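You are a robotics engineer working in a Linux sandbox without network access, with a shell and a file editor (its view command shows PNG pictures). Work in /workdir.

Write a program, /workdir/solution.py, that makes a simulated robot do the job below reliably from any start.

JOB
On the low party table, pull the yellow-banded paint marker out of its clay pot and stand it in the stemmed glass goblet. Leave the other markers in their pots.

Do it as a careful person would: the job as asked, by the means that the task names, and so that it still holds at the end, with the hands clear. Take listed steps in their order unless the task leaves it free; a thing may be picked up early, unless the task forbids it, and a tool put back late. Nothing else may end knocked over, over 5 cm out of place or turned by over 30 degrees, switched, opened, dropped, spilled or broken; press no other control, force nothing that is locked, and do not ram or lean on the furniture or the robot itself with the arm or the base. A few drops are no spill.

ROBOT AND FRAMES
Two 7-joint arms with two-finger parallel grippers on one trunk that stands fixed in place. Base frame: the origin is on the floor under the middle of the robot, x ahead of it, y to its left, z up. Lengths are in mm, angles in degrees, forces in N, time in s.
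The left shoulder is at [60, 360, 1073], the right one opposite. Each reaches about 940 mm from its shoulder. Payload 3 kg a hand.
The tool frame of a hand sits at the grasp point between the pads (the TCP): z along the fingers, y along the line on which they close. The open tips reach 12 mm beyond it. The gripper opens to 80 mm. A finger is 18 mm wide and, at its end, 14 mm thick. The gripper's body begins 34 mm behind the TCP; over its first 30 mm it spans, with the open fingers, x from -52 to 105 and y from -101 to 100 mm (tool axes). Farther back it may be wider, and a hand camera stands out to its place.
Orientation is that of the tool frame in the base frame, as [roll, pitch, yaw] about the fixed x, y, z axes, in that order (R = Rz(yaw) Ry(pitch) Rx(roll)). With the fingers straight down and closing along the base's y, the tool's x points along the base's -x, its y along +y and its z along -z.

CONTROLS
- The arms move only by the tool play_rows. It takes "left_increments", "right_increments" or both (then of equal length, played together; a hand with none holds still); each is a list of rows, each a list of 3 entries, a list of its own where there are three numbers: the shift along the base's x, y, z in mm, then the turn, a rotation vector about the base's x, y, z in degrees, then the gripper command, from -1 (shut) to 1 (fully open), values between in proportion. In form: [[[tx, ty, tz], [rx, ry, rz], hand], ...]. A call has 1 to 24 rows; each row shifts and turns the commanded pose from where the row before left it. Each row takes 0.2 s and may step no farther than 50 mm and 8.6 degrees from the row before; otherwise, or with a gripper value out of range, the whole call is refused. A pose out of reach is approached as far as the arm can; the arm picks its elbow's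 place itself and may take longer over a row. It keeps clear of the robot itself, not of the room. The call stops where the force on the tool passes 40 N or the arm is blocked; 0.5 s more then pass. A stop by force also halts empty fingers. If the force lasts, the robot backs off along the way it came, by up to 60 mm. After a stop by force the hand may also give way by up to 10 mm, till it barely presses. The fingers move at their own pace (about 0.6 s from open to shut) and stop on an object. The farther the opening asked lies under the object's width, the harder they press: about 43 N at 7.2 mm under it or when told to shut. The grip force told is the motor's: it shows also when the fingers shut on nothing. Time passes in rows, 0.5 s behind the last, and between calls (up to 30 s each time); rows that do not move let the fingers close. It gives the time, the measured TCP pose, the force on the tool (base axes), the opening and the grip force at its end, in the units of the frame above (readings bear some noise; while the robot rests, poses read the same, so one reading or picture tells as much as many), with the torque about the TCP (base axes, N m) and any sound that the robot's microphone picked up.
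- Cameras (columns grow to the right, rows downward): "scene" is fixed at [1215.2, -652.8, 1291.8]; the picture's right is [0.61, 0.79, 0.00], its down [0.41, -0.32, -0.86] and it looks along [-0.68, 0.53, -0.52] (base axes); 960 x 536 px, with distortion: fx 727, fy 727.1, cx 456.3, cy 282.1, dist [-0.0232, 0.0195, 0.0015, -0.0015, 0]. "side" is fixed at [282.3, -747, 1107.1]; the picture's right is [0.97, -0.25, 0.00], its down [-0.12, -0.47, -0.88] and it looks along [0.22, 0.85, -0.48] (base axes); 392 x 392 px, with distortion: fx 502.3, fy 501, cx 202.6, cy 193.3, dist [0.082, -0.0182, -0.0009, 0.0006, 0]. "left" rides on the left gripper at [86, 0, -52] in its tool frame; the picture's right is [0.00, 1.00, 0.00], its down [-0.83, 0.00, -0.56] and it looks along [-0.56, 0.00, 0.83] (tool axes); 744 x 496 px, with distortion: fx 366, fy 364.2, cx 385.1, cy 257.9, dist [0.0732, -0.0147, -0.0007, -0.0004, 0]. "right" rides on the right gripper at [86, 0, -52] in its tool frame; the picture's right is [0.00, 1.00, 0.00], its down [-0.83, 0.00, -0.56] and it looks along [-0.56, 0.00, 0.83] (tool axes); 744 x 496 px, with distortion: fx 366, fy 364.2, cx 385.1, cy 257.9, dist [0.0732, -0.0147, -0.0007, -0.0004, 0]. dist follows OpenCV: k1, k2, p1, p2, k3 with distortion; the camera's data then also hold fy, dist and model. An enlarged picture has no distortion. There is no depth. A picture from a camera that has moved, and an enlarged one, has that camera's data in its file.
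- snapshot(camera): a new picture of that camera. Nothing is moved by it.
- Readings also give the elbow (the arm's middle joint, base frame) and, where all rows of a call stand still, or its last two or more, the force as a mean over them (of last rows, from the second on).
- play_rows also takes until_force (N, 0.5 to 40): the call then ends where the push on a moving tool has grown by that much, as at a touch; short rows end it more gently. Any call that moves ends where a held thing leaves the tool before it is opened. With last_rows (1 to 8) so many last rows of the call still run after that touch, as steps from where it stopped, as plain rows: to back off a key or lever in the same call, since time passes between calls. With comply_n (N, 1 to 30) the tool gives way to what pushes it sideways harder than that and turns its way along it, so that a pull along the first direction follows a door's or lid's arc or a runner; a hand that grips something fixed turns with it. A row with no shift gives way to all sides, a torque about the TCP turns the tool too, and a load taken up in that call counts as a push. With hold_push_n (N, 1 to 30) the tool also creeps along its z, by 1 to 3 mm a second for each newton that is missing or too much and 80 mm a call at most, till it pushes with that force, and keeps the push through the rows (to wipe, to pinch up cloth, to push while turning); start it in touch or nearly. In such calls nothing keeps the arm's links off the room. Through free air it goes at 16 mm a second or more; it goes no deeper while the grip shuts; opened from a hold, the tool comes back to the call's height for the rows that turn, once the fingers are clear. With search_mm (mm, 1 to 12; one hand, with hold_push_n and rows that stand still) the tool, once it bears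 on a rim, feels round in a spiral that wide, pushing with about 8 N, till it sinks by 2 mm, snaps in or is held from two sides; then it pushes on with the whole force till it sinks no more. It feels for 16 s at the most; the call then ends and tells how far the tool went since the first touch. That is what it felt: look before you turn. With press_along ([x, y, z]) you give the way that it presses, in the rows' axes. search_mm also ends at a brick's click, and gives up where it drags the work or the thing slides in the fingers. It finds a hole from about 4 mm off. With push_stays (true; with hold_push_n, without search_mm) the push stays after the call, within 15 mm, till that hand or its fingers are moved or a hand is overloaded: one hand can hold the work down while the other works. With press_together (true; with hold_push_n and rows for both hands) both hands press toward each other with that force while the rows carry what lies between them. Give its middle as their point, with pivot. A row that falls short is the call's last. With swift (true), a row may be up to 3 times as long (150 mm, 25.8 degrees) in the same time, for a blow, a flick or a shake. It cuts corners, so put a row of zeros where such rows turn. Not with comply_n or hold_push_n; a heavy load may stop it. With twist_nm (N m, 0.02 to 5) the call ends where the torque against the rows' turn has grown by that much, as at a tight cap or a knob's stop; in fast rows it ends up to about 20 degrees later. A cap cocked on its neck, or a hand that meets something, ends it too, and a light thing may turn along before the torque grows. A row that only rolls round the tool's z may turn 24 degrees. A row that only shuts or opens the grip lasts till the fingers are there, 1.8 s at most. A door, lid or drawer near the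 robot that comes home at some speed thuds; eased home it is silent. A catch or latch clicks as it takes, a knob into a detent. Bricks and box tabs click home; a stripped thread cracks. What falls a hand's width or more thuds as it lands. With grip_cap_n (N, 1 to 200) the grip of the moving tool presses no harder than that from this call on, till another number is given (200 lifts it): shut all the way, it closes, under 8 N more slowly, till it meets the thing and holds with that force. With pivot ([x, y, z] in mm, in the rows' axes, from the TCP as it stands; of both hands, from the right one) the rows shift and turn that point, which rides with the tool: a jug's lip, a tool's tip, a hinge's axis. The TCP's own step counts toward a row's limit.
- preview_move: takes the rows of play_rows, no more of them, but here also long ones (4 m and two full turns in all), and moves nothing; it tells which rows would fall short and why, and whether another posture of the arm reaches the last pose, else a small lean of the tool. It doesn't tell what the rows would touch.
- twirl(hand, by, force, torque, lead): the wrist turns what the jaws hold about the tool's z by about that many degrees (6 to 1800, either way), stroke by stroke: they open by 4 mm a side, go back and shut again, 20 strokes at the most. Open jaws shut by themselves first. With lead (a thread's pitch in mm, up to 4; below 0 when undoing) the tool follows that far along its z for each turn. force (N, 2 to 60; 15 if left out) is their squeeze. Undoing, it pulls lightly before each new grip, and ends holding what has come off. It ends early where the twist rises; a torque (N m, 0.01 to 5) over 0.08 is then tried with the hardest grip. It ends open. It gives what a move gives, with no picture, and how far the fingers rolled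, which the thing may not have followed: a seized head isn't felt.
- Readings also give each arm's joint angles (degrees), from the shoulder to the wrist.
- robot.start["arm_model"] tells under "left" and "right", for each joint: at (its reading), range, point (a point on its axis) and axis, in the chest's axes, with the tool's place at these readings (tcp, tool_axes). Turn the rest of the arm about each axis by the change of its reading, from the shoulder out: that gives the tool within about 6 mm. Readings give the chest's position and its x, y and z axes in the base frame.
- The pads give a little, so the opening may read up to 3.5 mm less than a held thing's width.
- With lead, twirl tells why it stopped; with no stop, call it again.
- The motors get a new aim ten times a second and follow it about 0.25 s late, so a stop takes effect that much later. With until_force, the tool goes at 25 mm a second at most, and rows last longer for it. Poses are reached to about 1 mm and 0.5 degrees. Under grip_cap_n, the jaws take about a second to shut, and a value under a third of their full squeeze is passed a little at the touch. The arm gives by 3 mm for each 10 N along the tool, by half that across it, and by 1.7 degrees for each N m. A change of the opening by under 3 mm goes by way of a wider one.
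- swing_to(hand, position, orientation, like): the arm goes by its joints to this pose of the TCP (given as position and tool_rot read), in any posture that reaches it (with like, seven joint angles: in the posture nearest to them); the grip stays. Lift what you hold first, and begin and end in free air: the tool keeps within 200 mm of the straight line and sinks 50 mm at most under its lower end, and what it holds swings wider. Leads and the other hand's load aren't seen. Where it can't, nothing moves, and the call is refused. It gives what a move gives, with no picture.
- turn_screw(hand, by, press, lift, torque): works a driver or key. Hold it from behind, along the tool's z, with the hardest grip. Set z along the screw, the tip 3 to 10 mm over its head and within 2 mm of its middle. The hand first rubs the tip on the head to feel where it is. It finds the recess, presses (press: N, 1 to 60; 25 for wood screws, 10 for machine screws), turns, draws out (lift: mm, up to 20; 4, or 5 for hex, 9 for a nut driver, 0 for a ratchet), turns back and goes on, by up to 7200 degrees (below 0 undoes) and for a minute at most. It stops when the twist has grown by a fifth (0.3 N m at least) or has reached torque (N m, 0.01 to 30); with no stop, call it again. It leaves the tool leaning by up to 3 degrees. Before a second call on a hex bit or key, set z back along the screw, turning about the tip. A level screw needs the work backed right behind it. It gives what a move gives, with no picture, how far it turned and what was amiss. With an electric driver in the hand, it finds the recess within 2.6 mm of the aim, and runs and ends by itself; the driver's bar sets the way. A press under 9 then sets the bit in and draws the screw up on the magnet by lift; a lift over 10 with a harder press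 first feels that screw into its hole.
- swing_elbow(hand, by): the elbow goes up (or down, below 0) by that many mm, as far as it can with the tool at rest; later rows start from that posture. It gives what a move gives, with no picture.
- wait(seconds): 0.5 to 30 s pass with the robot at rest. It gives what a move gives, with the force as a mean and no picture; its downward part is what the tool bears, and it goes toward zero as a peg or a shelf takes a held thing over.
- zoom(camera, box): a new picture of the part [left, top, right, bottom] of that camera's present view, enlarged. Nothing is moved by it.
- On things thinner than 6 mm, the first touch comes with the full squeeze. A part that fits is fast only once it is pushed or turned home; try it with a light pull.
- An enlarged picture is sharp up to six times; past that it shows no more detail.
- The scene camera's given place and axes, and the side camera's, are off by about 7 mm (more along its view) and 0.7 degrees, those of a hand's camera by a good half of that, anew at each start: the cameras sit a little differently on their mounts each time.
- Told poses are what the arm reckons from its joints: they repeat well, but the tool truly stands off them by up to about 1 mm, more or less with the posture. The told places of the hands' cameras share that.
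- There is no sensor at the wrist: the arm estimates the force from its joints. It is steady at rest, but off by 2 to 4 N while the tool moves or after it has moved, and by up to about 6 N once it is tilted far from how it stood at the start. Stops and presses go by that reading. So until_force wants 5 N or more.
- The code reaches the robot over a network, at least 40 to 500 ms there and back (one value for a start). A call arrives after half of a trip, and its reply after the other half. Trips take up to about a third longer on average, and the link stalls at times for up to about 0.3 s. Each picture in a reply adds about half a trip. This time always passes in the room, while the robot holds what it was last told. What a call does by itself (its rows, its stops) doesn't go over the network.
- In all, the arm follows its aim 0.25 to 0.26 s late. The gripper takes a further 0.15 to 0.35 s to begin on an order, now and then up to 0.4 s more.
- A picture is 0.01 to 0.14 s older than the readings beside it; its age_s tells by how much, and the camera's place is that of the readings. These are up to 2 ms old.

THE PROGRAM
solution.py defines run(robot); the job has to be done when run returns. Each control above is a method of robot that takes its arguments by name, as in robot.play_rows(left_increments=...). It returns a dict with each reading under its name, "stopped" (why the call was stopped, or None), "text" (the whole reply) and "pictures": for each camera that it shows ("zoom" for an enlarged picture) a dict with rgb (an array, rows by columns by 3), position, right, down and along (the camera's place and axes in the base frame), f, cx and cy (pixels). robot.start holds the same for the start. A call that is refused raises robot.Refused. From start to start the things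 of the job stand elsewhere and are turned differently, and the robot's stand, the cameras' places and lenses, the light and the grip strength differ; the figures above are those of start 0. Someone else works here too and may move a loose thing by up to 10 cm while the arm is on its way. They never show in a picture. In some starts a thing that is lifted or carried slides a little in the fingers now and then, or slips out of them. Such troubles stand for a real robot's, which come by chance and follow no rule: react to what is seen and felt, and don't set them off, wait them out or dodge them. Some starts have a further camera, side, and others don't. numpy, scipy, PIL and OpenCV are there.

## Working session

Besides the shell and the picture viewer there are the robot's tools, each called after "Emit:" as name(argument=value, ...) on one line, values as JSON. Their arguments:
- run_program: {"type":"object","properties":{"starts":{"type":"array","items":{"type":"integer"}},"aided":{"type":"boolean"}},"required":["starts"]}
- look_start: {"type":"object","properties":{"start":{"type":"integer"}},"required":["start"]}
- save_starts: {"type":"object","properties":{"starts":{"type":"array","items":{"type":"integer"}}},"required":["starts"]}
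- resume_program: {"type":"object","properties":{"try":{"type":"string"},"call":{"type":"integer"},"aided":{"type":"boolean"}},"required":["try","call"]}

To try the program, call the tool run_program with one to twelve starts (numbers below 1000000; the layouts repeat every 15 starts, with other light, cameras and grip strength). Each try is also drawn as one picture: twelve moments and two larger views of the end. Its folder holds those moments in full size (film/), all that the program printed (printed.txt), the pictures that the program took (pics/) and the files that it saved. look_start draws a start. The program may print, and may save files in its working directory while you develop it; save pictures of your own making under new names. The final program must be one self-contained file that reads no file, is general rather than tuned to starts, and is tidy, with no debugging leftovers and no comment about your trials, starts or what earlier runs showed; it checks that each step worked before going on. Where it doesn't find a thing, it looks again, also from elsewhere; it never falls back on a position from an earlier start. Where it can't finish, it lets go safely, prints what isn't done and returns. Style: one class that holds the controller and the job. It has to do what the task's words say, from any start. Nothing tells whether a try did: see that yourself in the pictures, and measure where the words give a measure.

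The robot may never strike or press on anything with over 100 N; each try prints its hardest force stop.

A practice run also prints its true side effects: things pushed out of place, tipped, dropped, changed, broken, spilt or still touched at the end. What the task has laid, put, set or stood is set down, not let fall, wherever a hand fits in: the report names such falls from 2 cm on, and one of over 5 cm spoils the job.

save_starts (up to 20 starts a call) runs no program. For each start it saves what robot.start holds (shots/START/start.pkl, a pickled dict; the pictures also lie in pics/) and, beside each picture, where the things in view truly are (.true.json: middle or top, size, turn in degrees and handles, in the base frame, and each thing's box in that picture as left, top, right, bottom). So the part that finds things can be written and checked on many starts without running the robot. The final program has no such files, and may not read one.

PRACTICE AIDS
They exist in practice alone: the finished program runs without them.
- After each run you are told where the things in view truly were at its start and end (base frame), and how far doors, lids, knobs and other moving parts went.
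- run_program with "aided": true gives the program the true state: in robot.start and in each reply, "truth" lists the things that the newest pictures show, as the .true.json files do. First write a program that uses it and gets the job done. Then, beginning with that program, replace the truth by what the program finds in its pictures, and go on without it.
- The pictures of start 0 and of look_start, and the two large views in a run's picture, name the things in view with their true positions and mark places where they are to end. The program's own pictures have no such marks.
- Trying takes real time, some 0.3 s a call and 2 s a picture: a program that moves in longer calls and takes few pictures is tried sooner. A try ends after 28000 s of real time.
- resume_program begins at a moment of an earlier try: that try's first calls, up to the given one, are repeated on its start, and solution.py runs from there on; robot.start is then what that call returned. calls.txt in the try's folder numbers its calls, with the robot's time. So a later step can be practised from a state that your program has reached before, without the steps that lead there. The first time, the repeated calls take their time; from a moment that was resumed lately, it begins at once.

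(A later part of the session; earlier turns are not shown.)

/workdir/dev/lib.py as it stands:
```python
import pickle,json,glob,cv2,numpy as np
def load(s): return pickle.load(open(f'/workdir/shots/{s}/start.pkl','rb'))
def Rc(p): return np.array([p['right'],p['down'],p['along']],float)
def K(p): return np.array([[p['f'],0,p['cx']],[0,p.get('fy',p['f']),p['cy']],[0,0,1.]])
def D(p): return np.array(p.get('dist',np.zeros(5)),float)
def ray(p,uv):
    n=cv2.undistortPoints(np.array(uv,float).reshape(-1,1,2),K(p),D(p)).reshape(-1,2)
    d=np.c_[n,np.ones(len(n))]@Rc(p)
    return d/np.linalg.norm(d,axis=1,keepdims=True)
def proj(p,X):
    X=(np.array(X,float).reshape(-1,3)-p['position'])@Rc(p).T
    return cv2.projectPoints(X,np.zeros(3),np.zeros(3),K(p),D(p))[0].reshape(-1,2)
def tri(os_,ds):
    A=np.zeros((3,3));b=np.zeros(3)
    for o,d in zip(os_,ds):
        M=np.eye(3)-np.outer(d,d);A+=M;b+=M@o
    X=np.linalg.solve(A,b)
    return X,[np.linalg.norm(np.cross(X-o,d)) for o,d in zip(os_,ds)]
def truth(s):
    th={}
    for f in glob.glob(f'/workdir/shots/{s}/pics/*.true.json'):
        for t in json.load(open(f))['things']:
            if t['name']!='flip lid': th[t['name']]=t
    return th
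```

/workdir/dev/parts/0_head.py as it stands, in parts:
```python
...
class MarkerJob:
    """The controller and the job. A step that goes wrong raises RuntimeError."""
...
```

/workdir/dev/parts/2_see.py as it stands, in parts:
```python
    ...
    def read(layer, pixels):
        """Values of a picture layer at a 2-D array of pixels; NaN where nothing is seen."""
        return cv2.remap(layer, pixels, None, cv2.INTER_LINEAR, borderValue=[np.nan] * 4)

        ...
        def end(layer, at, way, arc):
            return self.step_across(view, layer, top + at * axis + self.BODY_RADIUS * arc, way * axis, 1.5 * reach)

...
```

```bash
cd /workdir; cat dev/parts/2_see.py; cat dev/t3.py; cat dev/data.py
```

```text
    # ---------------------------------------------------------------- pictures

    def look(self):
        """Take a picture with the working hand's camera and work out what is needed from it."""
        picture = self.robot.snapshot(camera=self.hand)["pictures"][self.hand]
        return self.develop(picture)

    def develop(self, picture):
        rgb = cv2.GaussianBlur(picture["rgb"].astype(np.float32), (0, 0), 0.7) + 4
        red, green, blue = cv2.split(rgb)
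        yellow = (np.clip(((np.minimum(red, green) - blue) / (red + 10) - 0.25) / 0.35, 0, 1)
                  * np.clip((green / red - 0.62) / 0.1, 0, 1) * np.clip((1.08 - green / red) / 0.08, 0, 1))
        told = np.array([picture["right"], picture["down"], picture["along"]], float)
        view = SimpleNamespace(
            focal=np.array([picture["f"], picture.get("fy", picture["f"])]),
            centre=np.array([picture["cx"], picture["cy"]]),
            dist=np.array(picture.get("dist", np.zeros(5)), float),
            tcp=self.position(), tool=Rotation.from_matrix(told.T @ self.CAMERA_AXES),
            colour=np.log(rgb), blue=np.log(blue), yellow=yellow)
        if self.hand not in self.mount:
            self.mount[self.hand] = self.calibrate(view)
        shift, roll = self.mount[self.hand][:3], self.mount[self.hand][3]
        view.origin = view.tcp + view.tool.apply(self.CAMERA_PLACE + shift @ self.CAMERA_AXES)
        view.axes = Rotation.from_euler("z", roll, degrees=True).as_matrix() @ told
        for side in (1, -1):
            for box in self.FINGER_BOXES:
                corners = (self.box_points(box, 100) + [0, self.gap() / 2, 0]) * [1, side, 1]
                outline = cv2.convexHull(self.project(view, view.tcp + view.tool.apply(corners)))
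                cv2.fillConvexPoly(view.colour, outline.astype(np.int32), [np.nan] * 3)
        view.red = np.ascontiguousarray(view.colour[..., 0])
        return view

    def calibrate(self, view):
        """Find how the camera sits on its mount (shift, roll) from the edges of the black pads."""
        along, ones = np.linspace(-7, 7, 9), np.ones(9)
        edges = np.r_[np.c_[8.5 * ones, 9 * ones, 3.5 + along], np.c_[along, 8 * ones, -5.2 * ones]]

        def contrast(mounts, reach):
            sides = []
            for offset in (reach, -reach):
                points = edges + [0, self.gap() / 2 + offset, 0]
                points = (np.r_[points, points * [1, -1, 1]] - self.CAMERA_PLACE) @ self.CAMERA_AXES.T
                x, y, z = np.moveaxis(points - mounts[:, None, :3], -1, 0)
                roll = np.radians(mounts[:, 3:])
                local = np.stack([x - roll * y, y + roll * x, z], axis=-1)
                sides.append(self.read(view.blue, self.pixels(view, local)))
            return np.nan_to_num(np.tanh(sides[0] - sides[1])).mean(axis=1)

        grid = np.mgrid[-10:11, -10:11, -16:17, 0:1].reshape(4, -1).T.astype(float)
        mount = grid[np.argmax(contrast(grid, 1.2))]
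        mount, _ = self.climb(lambda mounts: contrast(mounts, 0.8), mount, [1, 1, 1, 0.4])
        mount, fit = self.climb(lambda mounts: contrast(mounts, 0.3), mount, [0.5, 0.5, 0.5, 0.3])
        return mount if fit > 0.25 else np.zeros(4)

    @staticmethod
    def pixels(view, local):
        """Pixels of points given in the camera's own axes."""
        depth = np.maximum(local[..., 2], 1.0)
        x, y = local[..., 0] / depth, local[..., 1] / depth
        k1, k2, p1, p2, k3 = view.dist
        r2 = np.minimum(x * x + y * y, 3.0)
        gain = 1 + r2 * (k1 + r2 * (k2 + r2 * k3))
        u = x * gain + 2 * p1 * x * y + p2 * (r2 + 2 * x * x)
        v = y * gain + p1 * (r2 + 2 * y * y) + 2 * p2 * x * y
        return (np.stack([u, v], axis=-1) * view.focal + view.centre).astype(np.float32)

    def project(self, view, points):
        return self.pixels(view, (points - view.origin) @ view.axes.T)

    @staticmethod
    def read(layer, pixels):
        """Values of a picture layer at a 2-D array of pixels; NaN where nothing is seen."""
        return cv2.remap(layer, pixels, None, cv2.INTER_LINEAR, borderValue=[np.nan] * 4)

    def step_across(self, view, layer, points, outward, reach):
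        """How much a layer drops across the given edge points, from inside to outside."""
        distance = np.linalg.norm(points[:, :1] - view.origin, axis=-1, keepdims=True)
        offset = outward * np.maximum(reach, 1.3 * distance / view.focal[0])
        inside = self.read(layer, self.project(view, points - offset))
        return inside - self.read(layer, self.project(view, points + offset))

    # ---------------------------------------------------------------- the marker

    def marker_match(self, view, poses, reach):
        """How well a picture shows the marker at each pose (its dot, and a point on its axis)."""
        top = poses[:, None, :3]
        axis = self.unit(poses[:, None, 3:] - top)
        sight = self.unit(view.origin - top - self.BAND[0] * axis)
        across = self.unit(np.cross(axis, sight))
        front = np.cross(across, axis)

        def radial(angles):
            angles = np.radians(angles)[:, None]
            return np.cos(angles) * front + np.sin(angles) * across

        def flanks(layer, first, last, radius):
            outward = radial(np.repeat([90, -90], 6))
            points = top + np.tile(np.linspace(first, last, 6), 2)[:, None] * axis + radius * outward
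            return self.step_across(view, layer, points, outward, reach)

        def end(layer, at, way, arc):
            return self.step_across(view, layer, top + at * axis + self.BODY_RADIUS * arc, way * axis, 1.5 * reach)

        ring, arc = radial(np.arange(0, 360, 45)), radial(np.linspace(-45, 45, 5))
        facing = np.sum(self.unit(top - view.origin) * axis, axis=-1, keepdims=True)
        dot = self.step_across(view, view.yellow, top + self.DOT_RADIUS * ring, ring, reach)
        parts = ((0.20, np.tanh(2.5 * flanks(view.blue, 5, self.BAND[0] - 3, self.CAP_RADIUS))),
                 (0.20, np.tanh(2.5 * flanks(view.blue, self.BAND[1] + 4, self.LENGTH - 5, self.BODY_RADIUS))),
                 (0.17, flanks(view.yellow, self.BAND[0] + 3, self.BAND[1] - 3, self.BODY_RADIUS)),
                 (0.11, end(view.yellow, self.BAND[0], -1, arc)),
                 (0.11, end(view.yellow, self.BAND[1], 1, arc)),
                 (0.06, np.tanh(2.5 * end(view.blue, self.LENGTH, 1, arc * np.sign(facing)))),
                 (0.15, dot * np.clip(5 * facing[..., 0], 0, 1)))
        return sum(weight * np.nan_to_num(part).mean(axis=1) for weight, part in parts)

    def fit_marker(self, views, top, axis, spread):
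        """Refine a marker pose; later views count for more when they are nearer."""
        weights = np.array([1 / np.linalg.norm(view.origin - top) for view in views])

        def match(poses, reach):
            return weights @ [self.marker_match(view, poses, reach) for view in views] / weights.sum()

        pose = np.r_[top, top + 60 * axis]
        pose, _ = self.climb(lambda poses: match(poses, 2.5), pose, [spread] * 6, rounds=10)
        pose, _ = self.climb(lambda poses: match(poses, 0.6), pose, [1.2] * 6)
        fits = [self.marker_match(view, pose[None], 2.0)[0] for view in views]
        return SimpleNamespace(top=pose[:3], axis=self.unit(pose[3:] - pose[:3]), fits=fits)

    def yellow_rays(self, view):
        """Directions in which the camera sees yellow spots."""
        _, _, stats, centres = cv2.connectedComponentsWithStats((view.yellow > 0.55).astype(np.uint8))
        centres = centres[1:][stats[1:, cv2.CC_STAT_AREA] >= 5]
        if not len(centres):
            return np.zeros((0, 3))
        lens = np.c_[np.r_[np.diag(view.focal), [[0, 0]]], np.r_[view.centre, 1]]
        flat = cv2.undistortPoints(centres[:, None], lens, view.dist)[:, 0]
        return self.unit(np.c_[flat, np.ones(len(flat))] @ view.axes)

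    def yellow_spots(self, views):
        """Places at which yellow spots of two pictures meet, the yellowest first."""
        spots = []
        for (one, rays), (other, other_rays) in combinations([(v, self.yellow_rays(v)) for v in views], 2):
            base = other.origin - one.origin
            normal = np.cross(rays[:, None], other_rays[None])
            sine = np.linalg.norm(normal, axis=-1) + 1e-9
            distance = np.sum(np.cross(base, other_rays)[None] * normal, axis=-1) / sine ** 2
            meet = (np.abs(normal @ base) / sine < 4) & (sine > 0.1) & (distance > 60)
            spots.extend((one.origin + distance[..., None] * rays[:, None])[meet])
        spots = np.array([spot for spot in spots if spot[2] > self.table() - 15])
        if not len(spots):
            return []
        votes = sum(np.nan_to_num(self.read(view.yellow, self.project(view, spots[None]))[0]) for view in views)
        kept = []
        for spot in spots[np.argsort(-votes)]:
            if all(np.linalg.norm(spot - other) > 10 for other in kept):
                kept.append(spot)
        return kept[:14]

    def find_marker(self, views):
        """Search for the marker in any attitude, taking each yellow spot as its band or its dot."""
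        index = np.arange(1200)
        height = 1 - (2 * index + 1) / len(index)
        axes = np.c_[np.sqrt(1 - height ** 2)[:, None] * np.c_[np.cos(2.4 * index), np.sin(2.4 * index)], height]
        guesses = []
        for spot in self.yellow_spots(views):
            tops = np.r_[spot - np.mean(self.BAND) * axes, spot + 0 * axes]
            poses = np.c_[tops, tops + np.r_[axes, axes]]
            match = sum(self.marker_match(view, poses, 4.0) for view in views)
            guesses.append((match.max(), poses[np.argmax(match)]))
        guesses.sort(key=lambda guess: -guess[0])
        found = [self.fit_marker(views, pose[:3], pose[3:] - pose[:3], 4) for _, pose in guesses[:3]]
        found = [marker for marker in found if np.sort(marker.fits)[-2] > 0.4]
        return max(found, key=lambda marker: sum(marker.fits), default=None)

    # ---------------------------------------------------------------- the goblet

    def rim_match(self, view, centres, reach):
        """How well a picture shows the goblet's rim round each centre, and how much is in view.

        The glass looks dark just under the rim: inside the ring on the far side, outside it
        on the near side.
        """
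        angles = np.linspace(0, 2 * np.pi, 60, endpoint=False)
        radial = np.c_[np.cos(angles), np.sin(angles), 0 * angles]
        sight = centres[:, None] + self.RIM_RADIUS * radial - view.origin
        far = np.where(np.sum(sight * radial, axis=-1, keepdims=True) > 0, 1, -1)
        points = centres[:, None] + (self.RIM_RADIUS + 0.8 * far) * radial
        step = self.step_across(view, view.red, points, far * radial, reach)
        return np.nan_to_num(np.tanh(-3 * step)).mean(axis=1), np.isfinite(step).mean(axis=1)

    def fit_rim(self, views, centre, spread):
        def match(centres, reach):
            return sum(self.rim_match(view, centres, reach)[0] for view in views)

        centre, _ = self.climb(lambda centres: match(centres, 2.5), centre, spread, rounds=8)
        centre, _ = self.climb(lambda centres: match(centres, 0.8), centre, np.minimum(spread, 1.5), rounds=10)
        shown, in_view = np.sum([self.rim_match(view, centre[None], 2.0) for view in views], axis=0)[:, 0]
        return centre, shown / max(in_view, 0.4 * len(views))

    def find_rim(self, views):
        """Sweep level planes for a ring of edges as wide as the goblet's rim."""
        cell = 2.5
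        x, y = np.mgrid[-19:20, -19:20] * cell
        ring = np.exp(-0.5 * ((np.hypot(x, y) - self.RIM_RADIUS) / 2) ** 2 - 2j * np.arctan2(y, x))
        guesses = []
        for height in np.arange(470, 720, 7.0):
            plane = self.level_plane(height, cell)
            votes = 0
            for view in views:
                dx, dy = np.nan_to_num(np.gradient(self.read(view.red, self.project(view, plane))))
                away = plane - view.origin
                size = np.hypot(dx, dy) + 1e-6
                votes = votes + (dx + 1j * dy) ** 2 / (size * (size + 0.08)) * (dx * away[..., 0] + dy * away[..., 1] > 0)
            match = cv2.filter2D(votes.real, -1, ring.real) - cv2.filter2D(votes.imag, -1, ring.imag)
            guesses.append((match.max(), plane.reshape(-1, 3)[np.argmax(match)]))
        guesses.sort(key=lambda guess: -guess[0])
        fits = [self.fit_rim(views, centre, [3, 3, 5]) for _, centre in guesses[:6]]
        centre, fit = max(fits, key=lambda pair: pair[1])
        return centre if fit > 0.5 else None

    def level_plane(self, height, cell):
        """A grid of points at one height, round the place that is being surveyed."""
        x, y = np.mgrid[-300:300:cell, -360:360:cell]
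        return np.stack([x + self.focus[0], y + self.focus[1], height + 0 * x], axis=-1).astype(np.float32)

    def table(self):
        return self.rim[2] - self.GOBLET_HEIGHT

    @staticmethod
    def box_points(box, spacing):
        """Points on the faces of a box."""
        ticks = [np.linspace(low, high, int((high - low) / spacing) + 2) for low, high in box]
        points = np.stack(np.meshgrid(*ticks), axis=-1).reshape(-1, 3)
        return points[np.any((points == np.array(box)[:, 0]) | (points == np.array(box)[:, 1]), axis=1)]

from data import *
import time
ns={}
exec(open('parts/0_head.py').read()+open('parts/2_see.py').read()+'''
    def position(self): return np.array(self.now[self.hand+"_position"])
    def gap(self): return self.now[self.hand+"_finger_gap"]
''',ns)
J=ns['MarkerJob']
class R: pass
def job(s):
    r=R(); r.start=load(s); return J(r)
def dev(j,e): j.now=e[1]; return j.develop(e[0])
A=np.array([-0.26*.242,.96*.242,.97])
if __name__=='__main__':
  for s,L in logs():
    j=job(s); V={t:dev(j,L[t]) for t in ('s1','s2','p1','p2','p3','over','up2','up','lifted','in')}
    T=truth(s); g=np.array(T['glass goblet']['centre'])+[0,0,89]; top=np.array(T['yellow-banded paint marker']['centre'])+68*A
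    t0=time.time(); j.rim=j.find_rim([V['s1'],V['s2']]); t1=time.time()
    if j.rim is None: print(s,'no rim'); continue
    m=j.find_marker([V['s1'],V['s2']]); t2=time.time()
    print(s,'rim',(j.rim-g).round(1),round(j.fit_rim([V['s1'],V['s2']],j.rim,[1,1,1])[1],2),*[f'{(c-g)[:2].round(1)} {f:.2f}' for c,f in [j.fit_rim([V[t]],j.rim,[4,4,0]) for t in ('lifted','over','in')]],f'{t1-t0:.1f} {t2-t1:.1f}s')
from lib import *
def logs(pat='/workdir/runs/00[45]_start*'):
    for d in sorted(glob.glob(pat),key=lambda s:int(s.split('start')[1])):
        L=pickle.load(open(d+'/log.pkl','rb'))
        yield int(d.split('start')[1]),{t:(list(r['pictures'].values())[0],l,{q['name']:q for q in r['truth']}) for t,c,l,r in L}
```

```bash
cd /workdir; cat dev/aided1.py; cat dev/lib.py; cat dev/sheet.py
```

```text
import numpy as np, pickle
from scipy.spatial.transform import Rotation as Rot

def tool(yaw, tilt):
    "camera side points along yaw; tilt raises the camera side"
    R0=Rot.from_euler('xyz',[180,0,yaw],degrees=True)
    return R0*Rot.from_euler('y',tilt,degrees=True)

class X:
    def __init__(s,robot):
        s.r=robot; s.last=robot.start; s.log=[]
        s.grip={'left':1,'right':1}
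    def pose(s,h):
        return np.array(s.last[h+'_position']),Rot.from_euler('xyz',s.last[h+'_tool_rot'],degrees=True)
    def move(s,h,p,R=None,step=45,**kw):
        p0,R0=s.pose(h)
        if R is None: R=R0
        d=np.array(p)-p0; rv=(R*R0.inv()).as_rotvec(degrees=True)
        n=int(max(1,np.ceil(np.linalg.norm(d)/step),np.ceil(np.linalg.norm(rv)/8)))
        rows=[[(d/n).tolist(),(rv/n).tolist(),s.grip[h]]]*n
        while rows:
            s.last=s.r.play_rows(**{h+'_increments':rows[:24]},**kw); rows=rows[24:]
        p1,R1=s.pose(h)
        if s.last['stopped'] or np.linalg.norm(p1-p)>3: print(h,'to',np.round(p,1),'err',np.round(p1-p,1),s.last['stopped'],s.last['time_s'],s.last[h+'_finger_gap'],s.last[h+'_ft_force'])
    def snap(s,c,tag=''):
        r=s.r.snapshot(camera=c); s.log.append((tag,c,dict(s.last),r)); s.see(r,tag); return r
    def see(s,r,tag=''):
        for t in r['truth']:
            n=t['name']
            if n=='flip lid' or n=='paint bottle': continue
            if n in s.T and np.linalg.norm(np.array(t['centre'])-s.T[n]['centre'])>2.5: print(tag,s.last['time_s'],n[:12],t['centre'],t['tilt'],t['foot_top_z'],'gap',s.last['right_finger_gap'])
            s.T[n]=t


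def run(robot):
    x=X(robot); x.T={}; x.see(robot.start)
    try: job(x,robot)
    finally: pickle.dump(x.log,open('log.pkl','wb'))
def job(x,robot):
    M=lambda:np.array(x.T['yellow-banded paint marker']['centre']); G=lambda:np.array(x.T['glass goblet']['centre'])
    x.move('left',[480,400,930])
    x.move('right',[520,-130,880],tool(180,30)); x.snap('right','s1')
    x.move('right',[540,20,880],tool(180,25)); x.snap('right','s2')
    ax=np.array([-0.26*0.242,0.96*0.242,0.970])
    R=tool(315,-10)
    z=R.as_matrix()[:,2]; y=np.cross(z,ax); y/=np.linalg.norm(y)
    R=tool(305,-10); Rm=R.as_matrix(); y=Rm[:,1]-ax*(Rm[:,1]@ax); y/=np.linalg.norm(y); z=Rm[:,2]-y*(Rm[:,2]@y); z/=np.linalg.norm(z)
    z=np.array([-0.81*0.19,0.59*0.19,-0.982]); y=np.cross(ax,z); y/=np.linalg.norm(y)
    if y@Rm[:,1]<0:y=-y
    R=Rot.from_matrix(np.c_[np.cross(y,z),y,z])
    gp=lambda:M()+ax*(68-12)
    x.grip['right']=-0.1
    x.move('right',gp()-z*260,R); x.snap('right','p1')
    x.move('right',gp()-z*140,R); x.snap('right','p2')
    x.move('right',gp()-z*45,R); x.snap('right','p3')
    x.move('right',gp(),R,step=15); x.snap('right','p4')
    x.grip['right']=-1
    x.last=robot.play_rows(right_increments=[[[0,0,0],[0,0,0],-1]]); x.snap('right','closed')
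    print('gap',x.last['right_finger_gap'],x.last['right_grip_force'],x.last['right_ft_force'])
    p0=x.pose('right')[0]
    x.move('right',p0-z*200,R,step=20); x.snap('right','lifted')
    if x.last['right_finger_gap']<4: x.snap('scene','lost'); print(x.last['text'][-300:]); return
    d=R.inv().apply(-ax)
    # marker leaning 8 deg
    a=np.degrees(np.arctan2(d[0],d[2]))
    R2=tool(250,-a+8)
    foot=R2.apply(d*124)
    x.move('right',[*(G()[:2]-foot[:2]),610-foot[2]],R2,step=25); x.snap('right','over')
    if x.last['right_finger_gap']<4: x.snap('scene','lost'); print(x.last['text'][-300:]); return
    x.move('right',[*(G()[:2]-foot[:2]),600-foot[2]],R2,step=25); x.snap('right','over2')
    x.move('right',[*(G()[:2]-foot[:2]),490-foot[2]],R2,step=20); x.snap('right','in')
    x.move('right',[*(G()[:2]-foot[:2]),455-foot[2]],R2,step=3,until_force=5); x.snap('right','down')
    x.grip['right']=-0.4
    x.last=robot.play_rows(right_increments=[[[0,0,0],[0,0,0],-0.4]]); x.snap('right','open')
    x.move('right',x.pose('right')[0]+[0,0,60],R2,step=15); x.snap('right','up')
    x.move('right',x.pose('right')[0]+[0,0,90],R2); x.snap('right','up2')
import pickle,json,glob,cv2,numpy as np
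def load(s): return pickle.load(open(f'/workdir/shots/{s}/start.pkl','rb'))
def Rc(p): return np.array([p['right'],p['down'],p['along']],float)
def K(p): return np.array([[p['f'],0,p['cx']],[0,p.get('fy',p['f']),p['cy']],[0,0,1.]])
def D(p): return np.array(p.get('dist',np.zeros(5)),float)
def ray(p,uv):
    n=cv2.undistortPoints(np.array(uv,float).reshape(-1,1,2),K(p),D(p)).reshape(-1,2)
    d=np.c_[n,np.ones(len(n))]@Rc(p)
    return d/np.linalg.norm(d,axis=1,keepdims=True)
def proj(p,X):
    X=(np.array(X,float).reshape(-1,3)-p['position'])@Rc(p).T
    return cv2.projectPoints(X,np.zeros(3),np.zeros(3),K(p),D(p))[0].reshape(-1,2)
def tri(os_,ds):
    A=np.zeros((3,3));b=np.zeros(3)
    for o,d in zip(os_,ds):
        M=np.eye(3)-np.outer(d,d);A+=M;b+=M@o
    X=np.linalg.solve(A,b)
    return X,[np.linalg.norm(np.cross(X-o,d)) for o,d in zip(os_,ds)]
def truth(s):
    th={}
    for f in glob.glob(f'/workdir/shots/{s}/pics/*.true.json'):
        for t in json.load(open(f))['things']:
            if t['name']!='flip lid': th[t['name']]=t
    return th
import sys,pickle,cv2,numpy as np
def sheet(ims,cols,w,out):
    h=int(w*2/3); T=[]
    for t,im in ims:
        s=min(w/im.shape[1],h/im.shape[0]); r=cv2.resize(im,None,fx=s,fy=s,interpolation=cv2.INTER_AREA if s<1 else cv2.INTER_LINEAR)[:h,:w]
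        o=np.zeros((h,w,3),np.uint8); o[:r.shape[0],:r.shape[1]]=r; cv2.putText(o,str(t),(5,18),0,.6,(0,255,0),2); T.append(o)
    while len(T)%cols: T.append(T[0]*0)
    cv2.imwrite(out,np.vstack([np.hstack(T[i:i+cols]) for i in range(0,len(T),cols)]))
if __name__=='__main__':
    L=pickle.load(open(sys.argv[1]+'/log.pkl','rb'))
    tags=sys.argv[4:]
    sheet([(t,list(r['pictures'].values())[0]['rgb'][:,:,::-1]) for t,c,l,r in L if not tags or t in tags],int(sys.argv[2]),int(sys.argv[3]),'/workdir/dev/a.png')
```

View /workdir/start0/pics/000_scene.png

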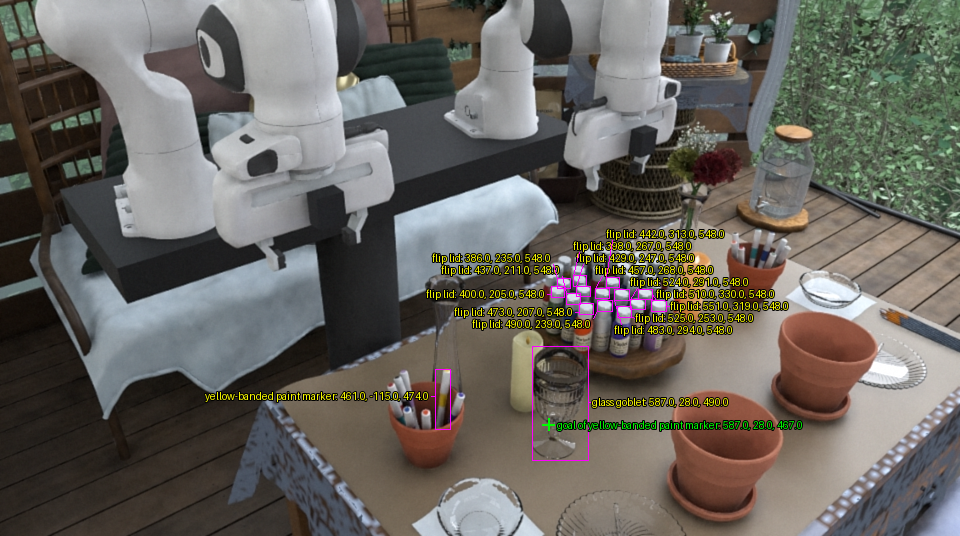

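```bash
cd /workdir/dev; python3 sheet.py /workdir/runs/005_start3 3 560 s1 s2 p2 p3 closed lifted over in up2; python3 -c "
from lib import *
s=load(0); import pprint; pprint.pprint(s['arm_model']['right'],width=200,compact=True)
print([k for k in s])
for s in range(15):
    T=truth(s); S=load(s)
    print(s,T['yellow-banded paint marker']['centre'],T['glass goblet']['centre'],S['left_position'],S['right_position'],list(S['pictures']))
"
```

```text
{'at': [2.44, 6.05, -0.96, 140.51, 0.18, 33.36, 1.33],
 'axis': [[0.0, 0.0, 1.0], [-0.0426, 0.9991, 0.0], [0.1054, 0.0045, 0.9944], [-0.0259, 0.9997, -0.0018], [0.5509, 0.0128, -0.8345], [-0.0233, 0.9997, -0.0001], [0.0014, 0.0, -1.0]],
 'point': [[60.0, -360.0, 0.0], [60.0, -360.0, 0.0], [93.3, -358.6, 314.2], [175.3, -356.5, 305.5], [455.7, -349.7, 30.6], [455.7, -349.7, 30.6], [543.8, -347.6, -76.3]],
 'range': [[-164.0, 164.0], [-99.0, 99.0], [-164.0, 164.0], [6.0, 174.0], [-164.0, 164.0], [-33.0, 179.0], [-209.0, 119.0]],
 'slides': [False, False, False, False, False, False, False],
 'tcp': [543.9, -347.7, -176.3],
 'tool_axes': [[-1.0, -0.0001, -0.0014], [-0.0001, 1.0, 0.0], [0.0014, 0.0, -1.0]]}
['stopped', 'text', 'time_s', 'left_position', 'left_tool_rot', 'left_ft_force', 'left_ft_torque', 'left_finger_gap', 'left_grip_force', 'left_joint angles', 'left_elbow', 'right_position', 'right_tool_rot', 'right_ft_force', 'right_ft_torque', 'right_finger_gap', 'right_grip_force', 'right_joint angles', 'right_elbow', 'chest position', 'chest axes', 'pictures', 'arm_model']
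0 [461.0, -115.0, 474.0] [587.0, 28.0, 490.0] [553.4, 151.3, 855.9] [544.0, -347.7, 896.7] ['scene', 'right', 'left', 'side']
1 [461.0, -65.0, 474.0] [574.0, 104.0, 490.0] [550.2, 162.8, 893.6] [612.2, -309.9, 880.9] ['scene', 'right', 'left', 'side']
2 [511.0, -114.0, 474.0] [621.0, 52.0, 490.0] [566.7, 230.3, 873.6] [553.8, -266.1, 863.1] ['scene', 'right', 'left', 'side']
3 [461.0, -65.0, 474.0] [599.0, 75.0, 490.0] [620.9, 256.5, 793.5] [485.2, -245.6, 799.6] ['scene', 'right', 'left', 'side']
4 [461.0, -115.0, 474.0] [591.0, -6.0, 490.0] [508.3, 167.0, 893.5] [460.5, -260.2, 833.4] ['scene', 'right', 'left', 'side']
5 [461.0, -65.0, 474.0] [608.0, 50.0, 490.0] [611.6, 286.4, 864.0] [494.8, -262.0, 865.3] ['scene', 'right', 'left', 'side']
6 [461.0, -65.0, 474.0] [590.0, 56.0, 490.0] [580.0, 169.7, 894.5] [527.6, -239.8, 897.8] ['scene', 'right', 'left', 'side']
7 [511.0, -14.0, 474.0] [641.0, 117.0, 490.0] [505.0, 220.5, 854.2] [560.6, -171.6, 887.6] ['scene', 'right', 'left', 'side']
8 [461.0, -65.0, 474.0] [583.0, 114.0, 490.0] [559.1, 198.8, 803.7] [553.8, -243.6, 883.1] ['scene', 'right', 'left', 'side']
9 [511.0, -114.0, 474.0] [643.0, 4.0, 490.0] [628.9, 118.7, 876.6] [553.0, -284.5, 881.8] ['scene', 'right', 'left', 'side']
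10 [461.0, -65.0, 474.0] [606.0, 93.0, 490.0] [563.7, 170.1, 839.9] [488.6, -164.9, 873.3] ['scene', 'right', 'left', 'side']
11 [461.0, -65.0, 474.0] [592.0, 70.0, 490.0] [498.7, 233.4, 851.0] [513.9, -261.3, 878.7] ['scene', 'right', 'left', 'side']
12 [461.0, -115.0, 474.0] [576.0, 41.0, 490.0] [549.2, 196.6, 900.0] [488.5, -343.4, 865.9] ['scene', 'right', 'left', 'side']
13 [461.0, -65.0, 474.0] [592.0, 80.0, 490.0] [590.1, 179.0, 838.6] [571.6, -211.1, 856.1] ['scene', 'right', 'left', 'side']
14 [461.0, -65.0, 474.0] [569.0, 62.0, 490.0] [593.2, 183.7, 812.9] [550.9, -329.2, 864.4] ['scene', 'right', 'left', 'side']
```

View /workdir/dev/a.png

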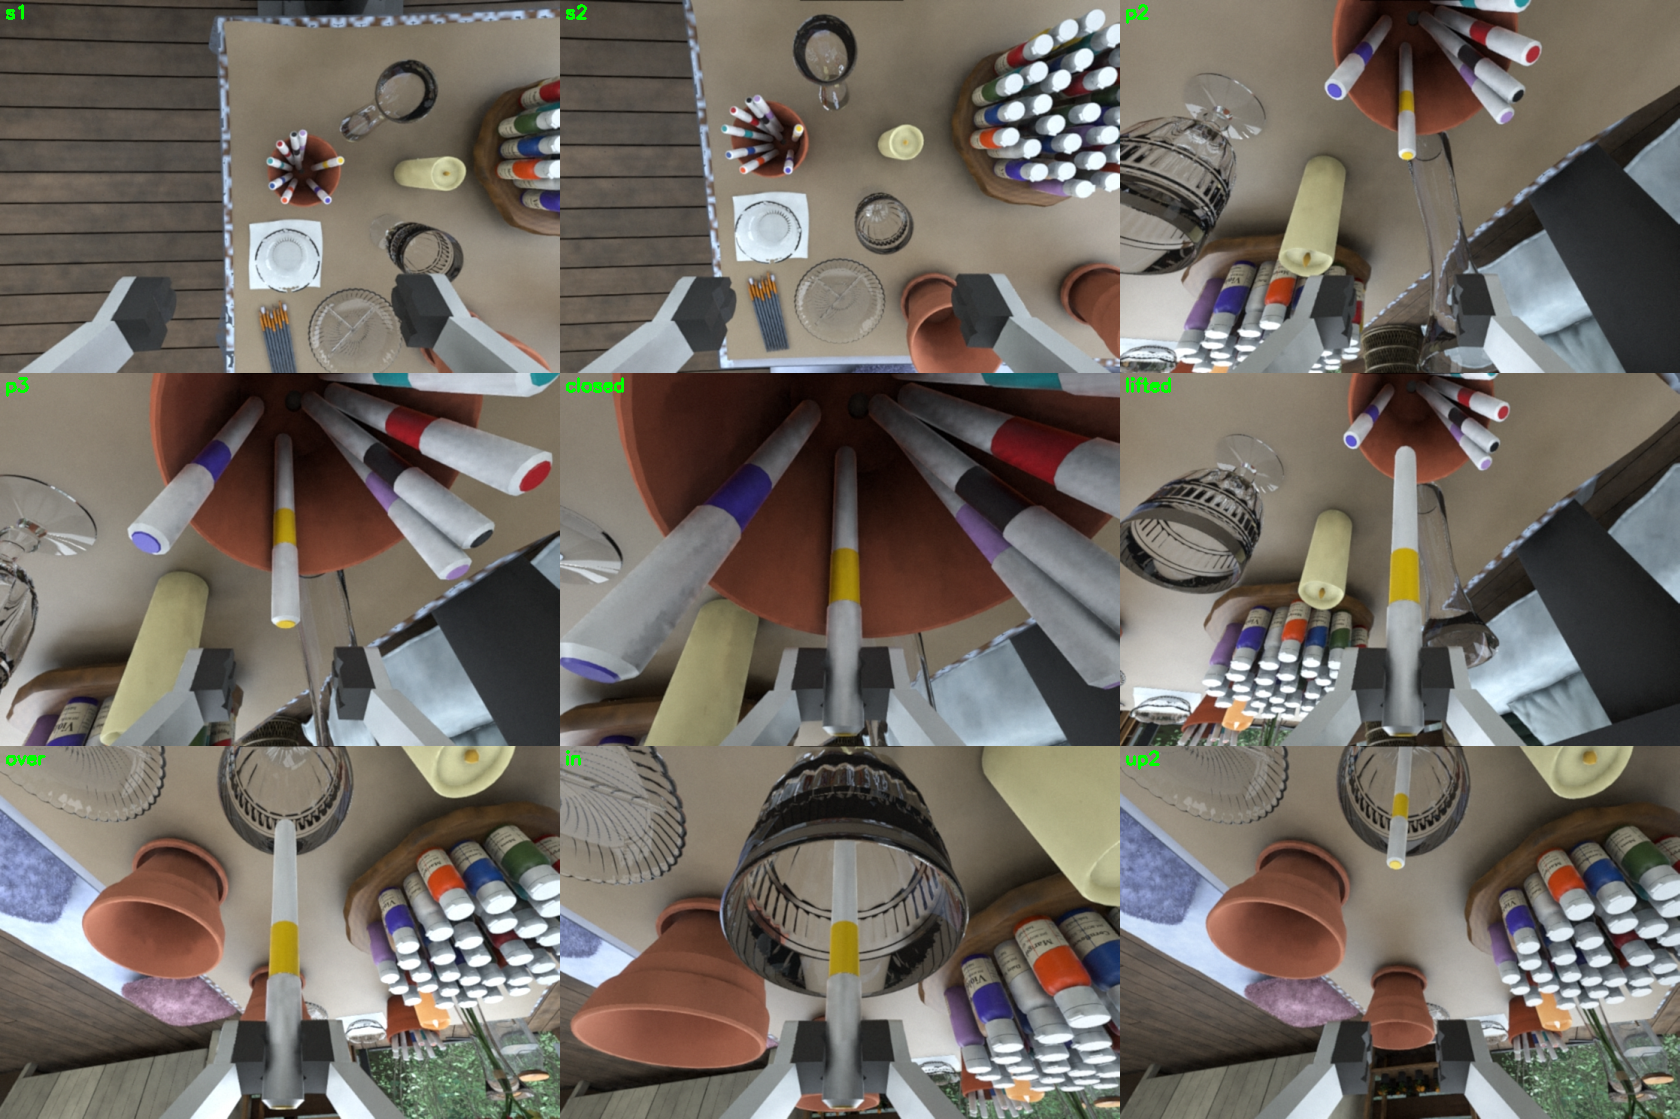

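```bash
cd /workdir/dev; cat > parts/1_move.py <<'EOF'

    # ---------------------------------------------------------------- moving

    def position(self):
        return np.array(self.now[self.hand + "_position"], float)

    def attitude(self):
        return Rotation.from_euler("xyz", self.now[self.hand + "_tool_rot"], degrees=True)

    def gap(self):
        return self.now[self.hand + "_finger_gap"]

    @staticmethod
    def downward(yaw, tilt):
        """Fingers down with the camera's side toward yaw, then that side raised by tilt."""
        return Rotation.from_euler("ZXY", [yaw, 180, tilt], degrees=True)

    def rows(self, start, end, step):
        """Rows that lead straight from one pose (position, attitude) to another."""
        shift, turn = end[0] - start[0], (end[1] * start[1].inv()).as_rotvec(degrees=True)
        count = int(max(np.linalg.norm(shift) / step, np.linalg.norm(turn) / min(8.0, step / 4))) + 1
        return [[(shift / count).tolist(), (turn / count).tolist(), self.grip[self.hand]]] * count

    def play(self, rows, **options):
        """Play rows with the working hand; tell whether they were stopped."""
        for first in range(0, len(rows), 24):
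            self.now = self.robot.play_rows(**{self.hand + "_increments": rows[first:first + 24]}, **options)
            if self.now["stopped"]:
                return True
        return False

    def move(self, position, attitude=None, step=40.0):
        """Go straight to a pose, and make sure that the tool has got there."""
        attitude = self.attitude() if attitude is None else attitude
        if self.play(self.rows((self.position(), self.attitude()), (position, attitude), step)):
            raise RuntimeError("a move was stopped: " + str(self.now["stopped"]))
        if np.linalg.norm(self.position() - position) > 5:
            raise RuntimeError("the hand fell short of its aim")

    def set_gap(self, gap):
        self.grip[self.hand] = 2 * gap / self.FULL_GAP - 1
        self.play([[[0, 0, 0], [0, 0, 0], self.grip[self.hand]]])
EOF
cat > logwrap.py <<'EOF'


class Logged:
    def __init__(self, robot):
        self.r = robot; self.start = robot.start; self.Refused = robot.Refused; self.log = []
    def __getattr__(self, name):
        def call(**kw):
            out = getattr(self.r, name)(**kw); self.log.append((name, kw, out)); return out
        return call
    def save(self):
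        import pickle
        pickle.dump((self.start, self.log), open('log.pkl', 'wb'))
EOF
cat > collect.py <<'EOF'

def run(robot):
    r = Logged(robot); j = MarkerJob(r)
    try:
        j.hand = 'left'; j.move(np.array([480, 400, 930.]), j.downward(180, 0)); j.hand = 'right'
        for dx, dy, tilt in ((-60,-130,30),(50,-130,25),(50,0,22),(50,120,18),(-60,120,30),(-60,0,30)):
            j.move(np.array([520+dx, dy, 880.]), j.downward(180, tilt)); r.snapshot(camera='right')
        if abs(robot.start['right_position'][1] + 347.7) < 1:
            P = (j.position(), j.attitude())
            for path in ([((480,-100,750),j.downward(290,-10)),((460,-100,530),j.downward(290,-10))],
                         [((850,200,750),j.downward(290,-10)),((460,-100,530),j.downward(290,-10))],
                         [((480,-100,750),j.downward(100,-10)),((460,-100,530),j.downward(20,-10))]):
                rows = []; a = P
                for p, R in path:
                    b = (np.array(p, float), R); rows += j.rows(a, b, 1e9) if 0 else [[(b[0]-a[0]).tolist(), (b[1]*a[1].inv()).as_rotvec(degrees=True).tolist(), 1]]; a = b
                out = r.preview_move(right_increments=rows)
                print({k: v for k, v in out.items() if k != 'truth'})
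    finally:
        r.save()
EOF
cat parts/0_head.py parts/1_move.py parts/2_see.py logwrap.py collect.py > ../solution.py
python3 -c "
exec(open('../solution.py').read())
R0=Rotation.from_euler('xyz',[180,0,250],degrees=True)*Rotation.from_euler('y',20,degrees=True)
print((MarkerJob.downward(250,20)*R0.inv()).magnitude())"
```

```text
1.1188630228279524e-16
```

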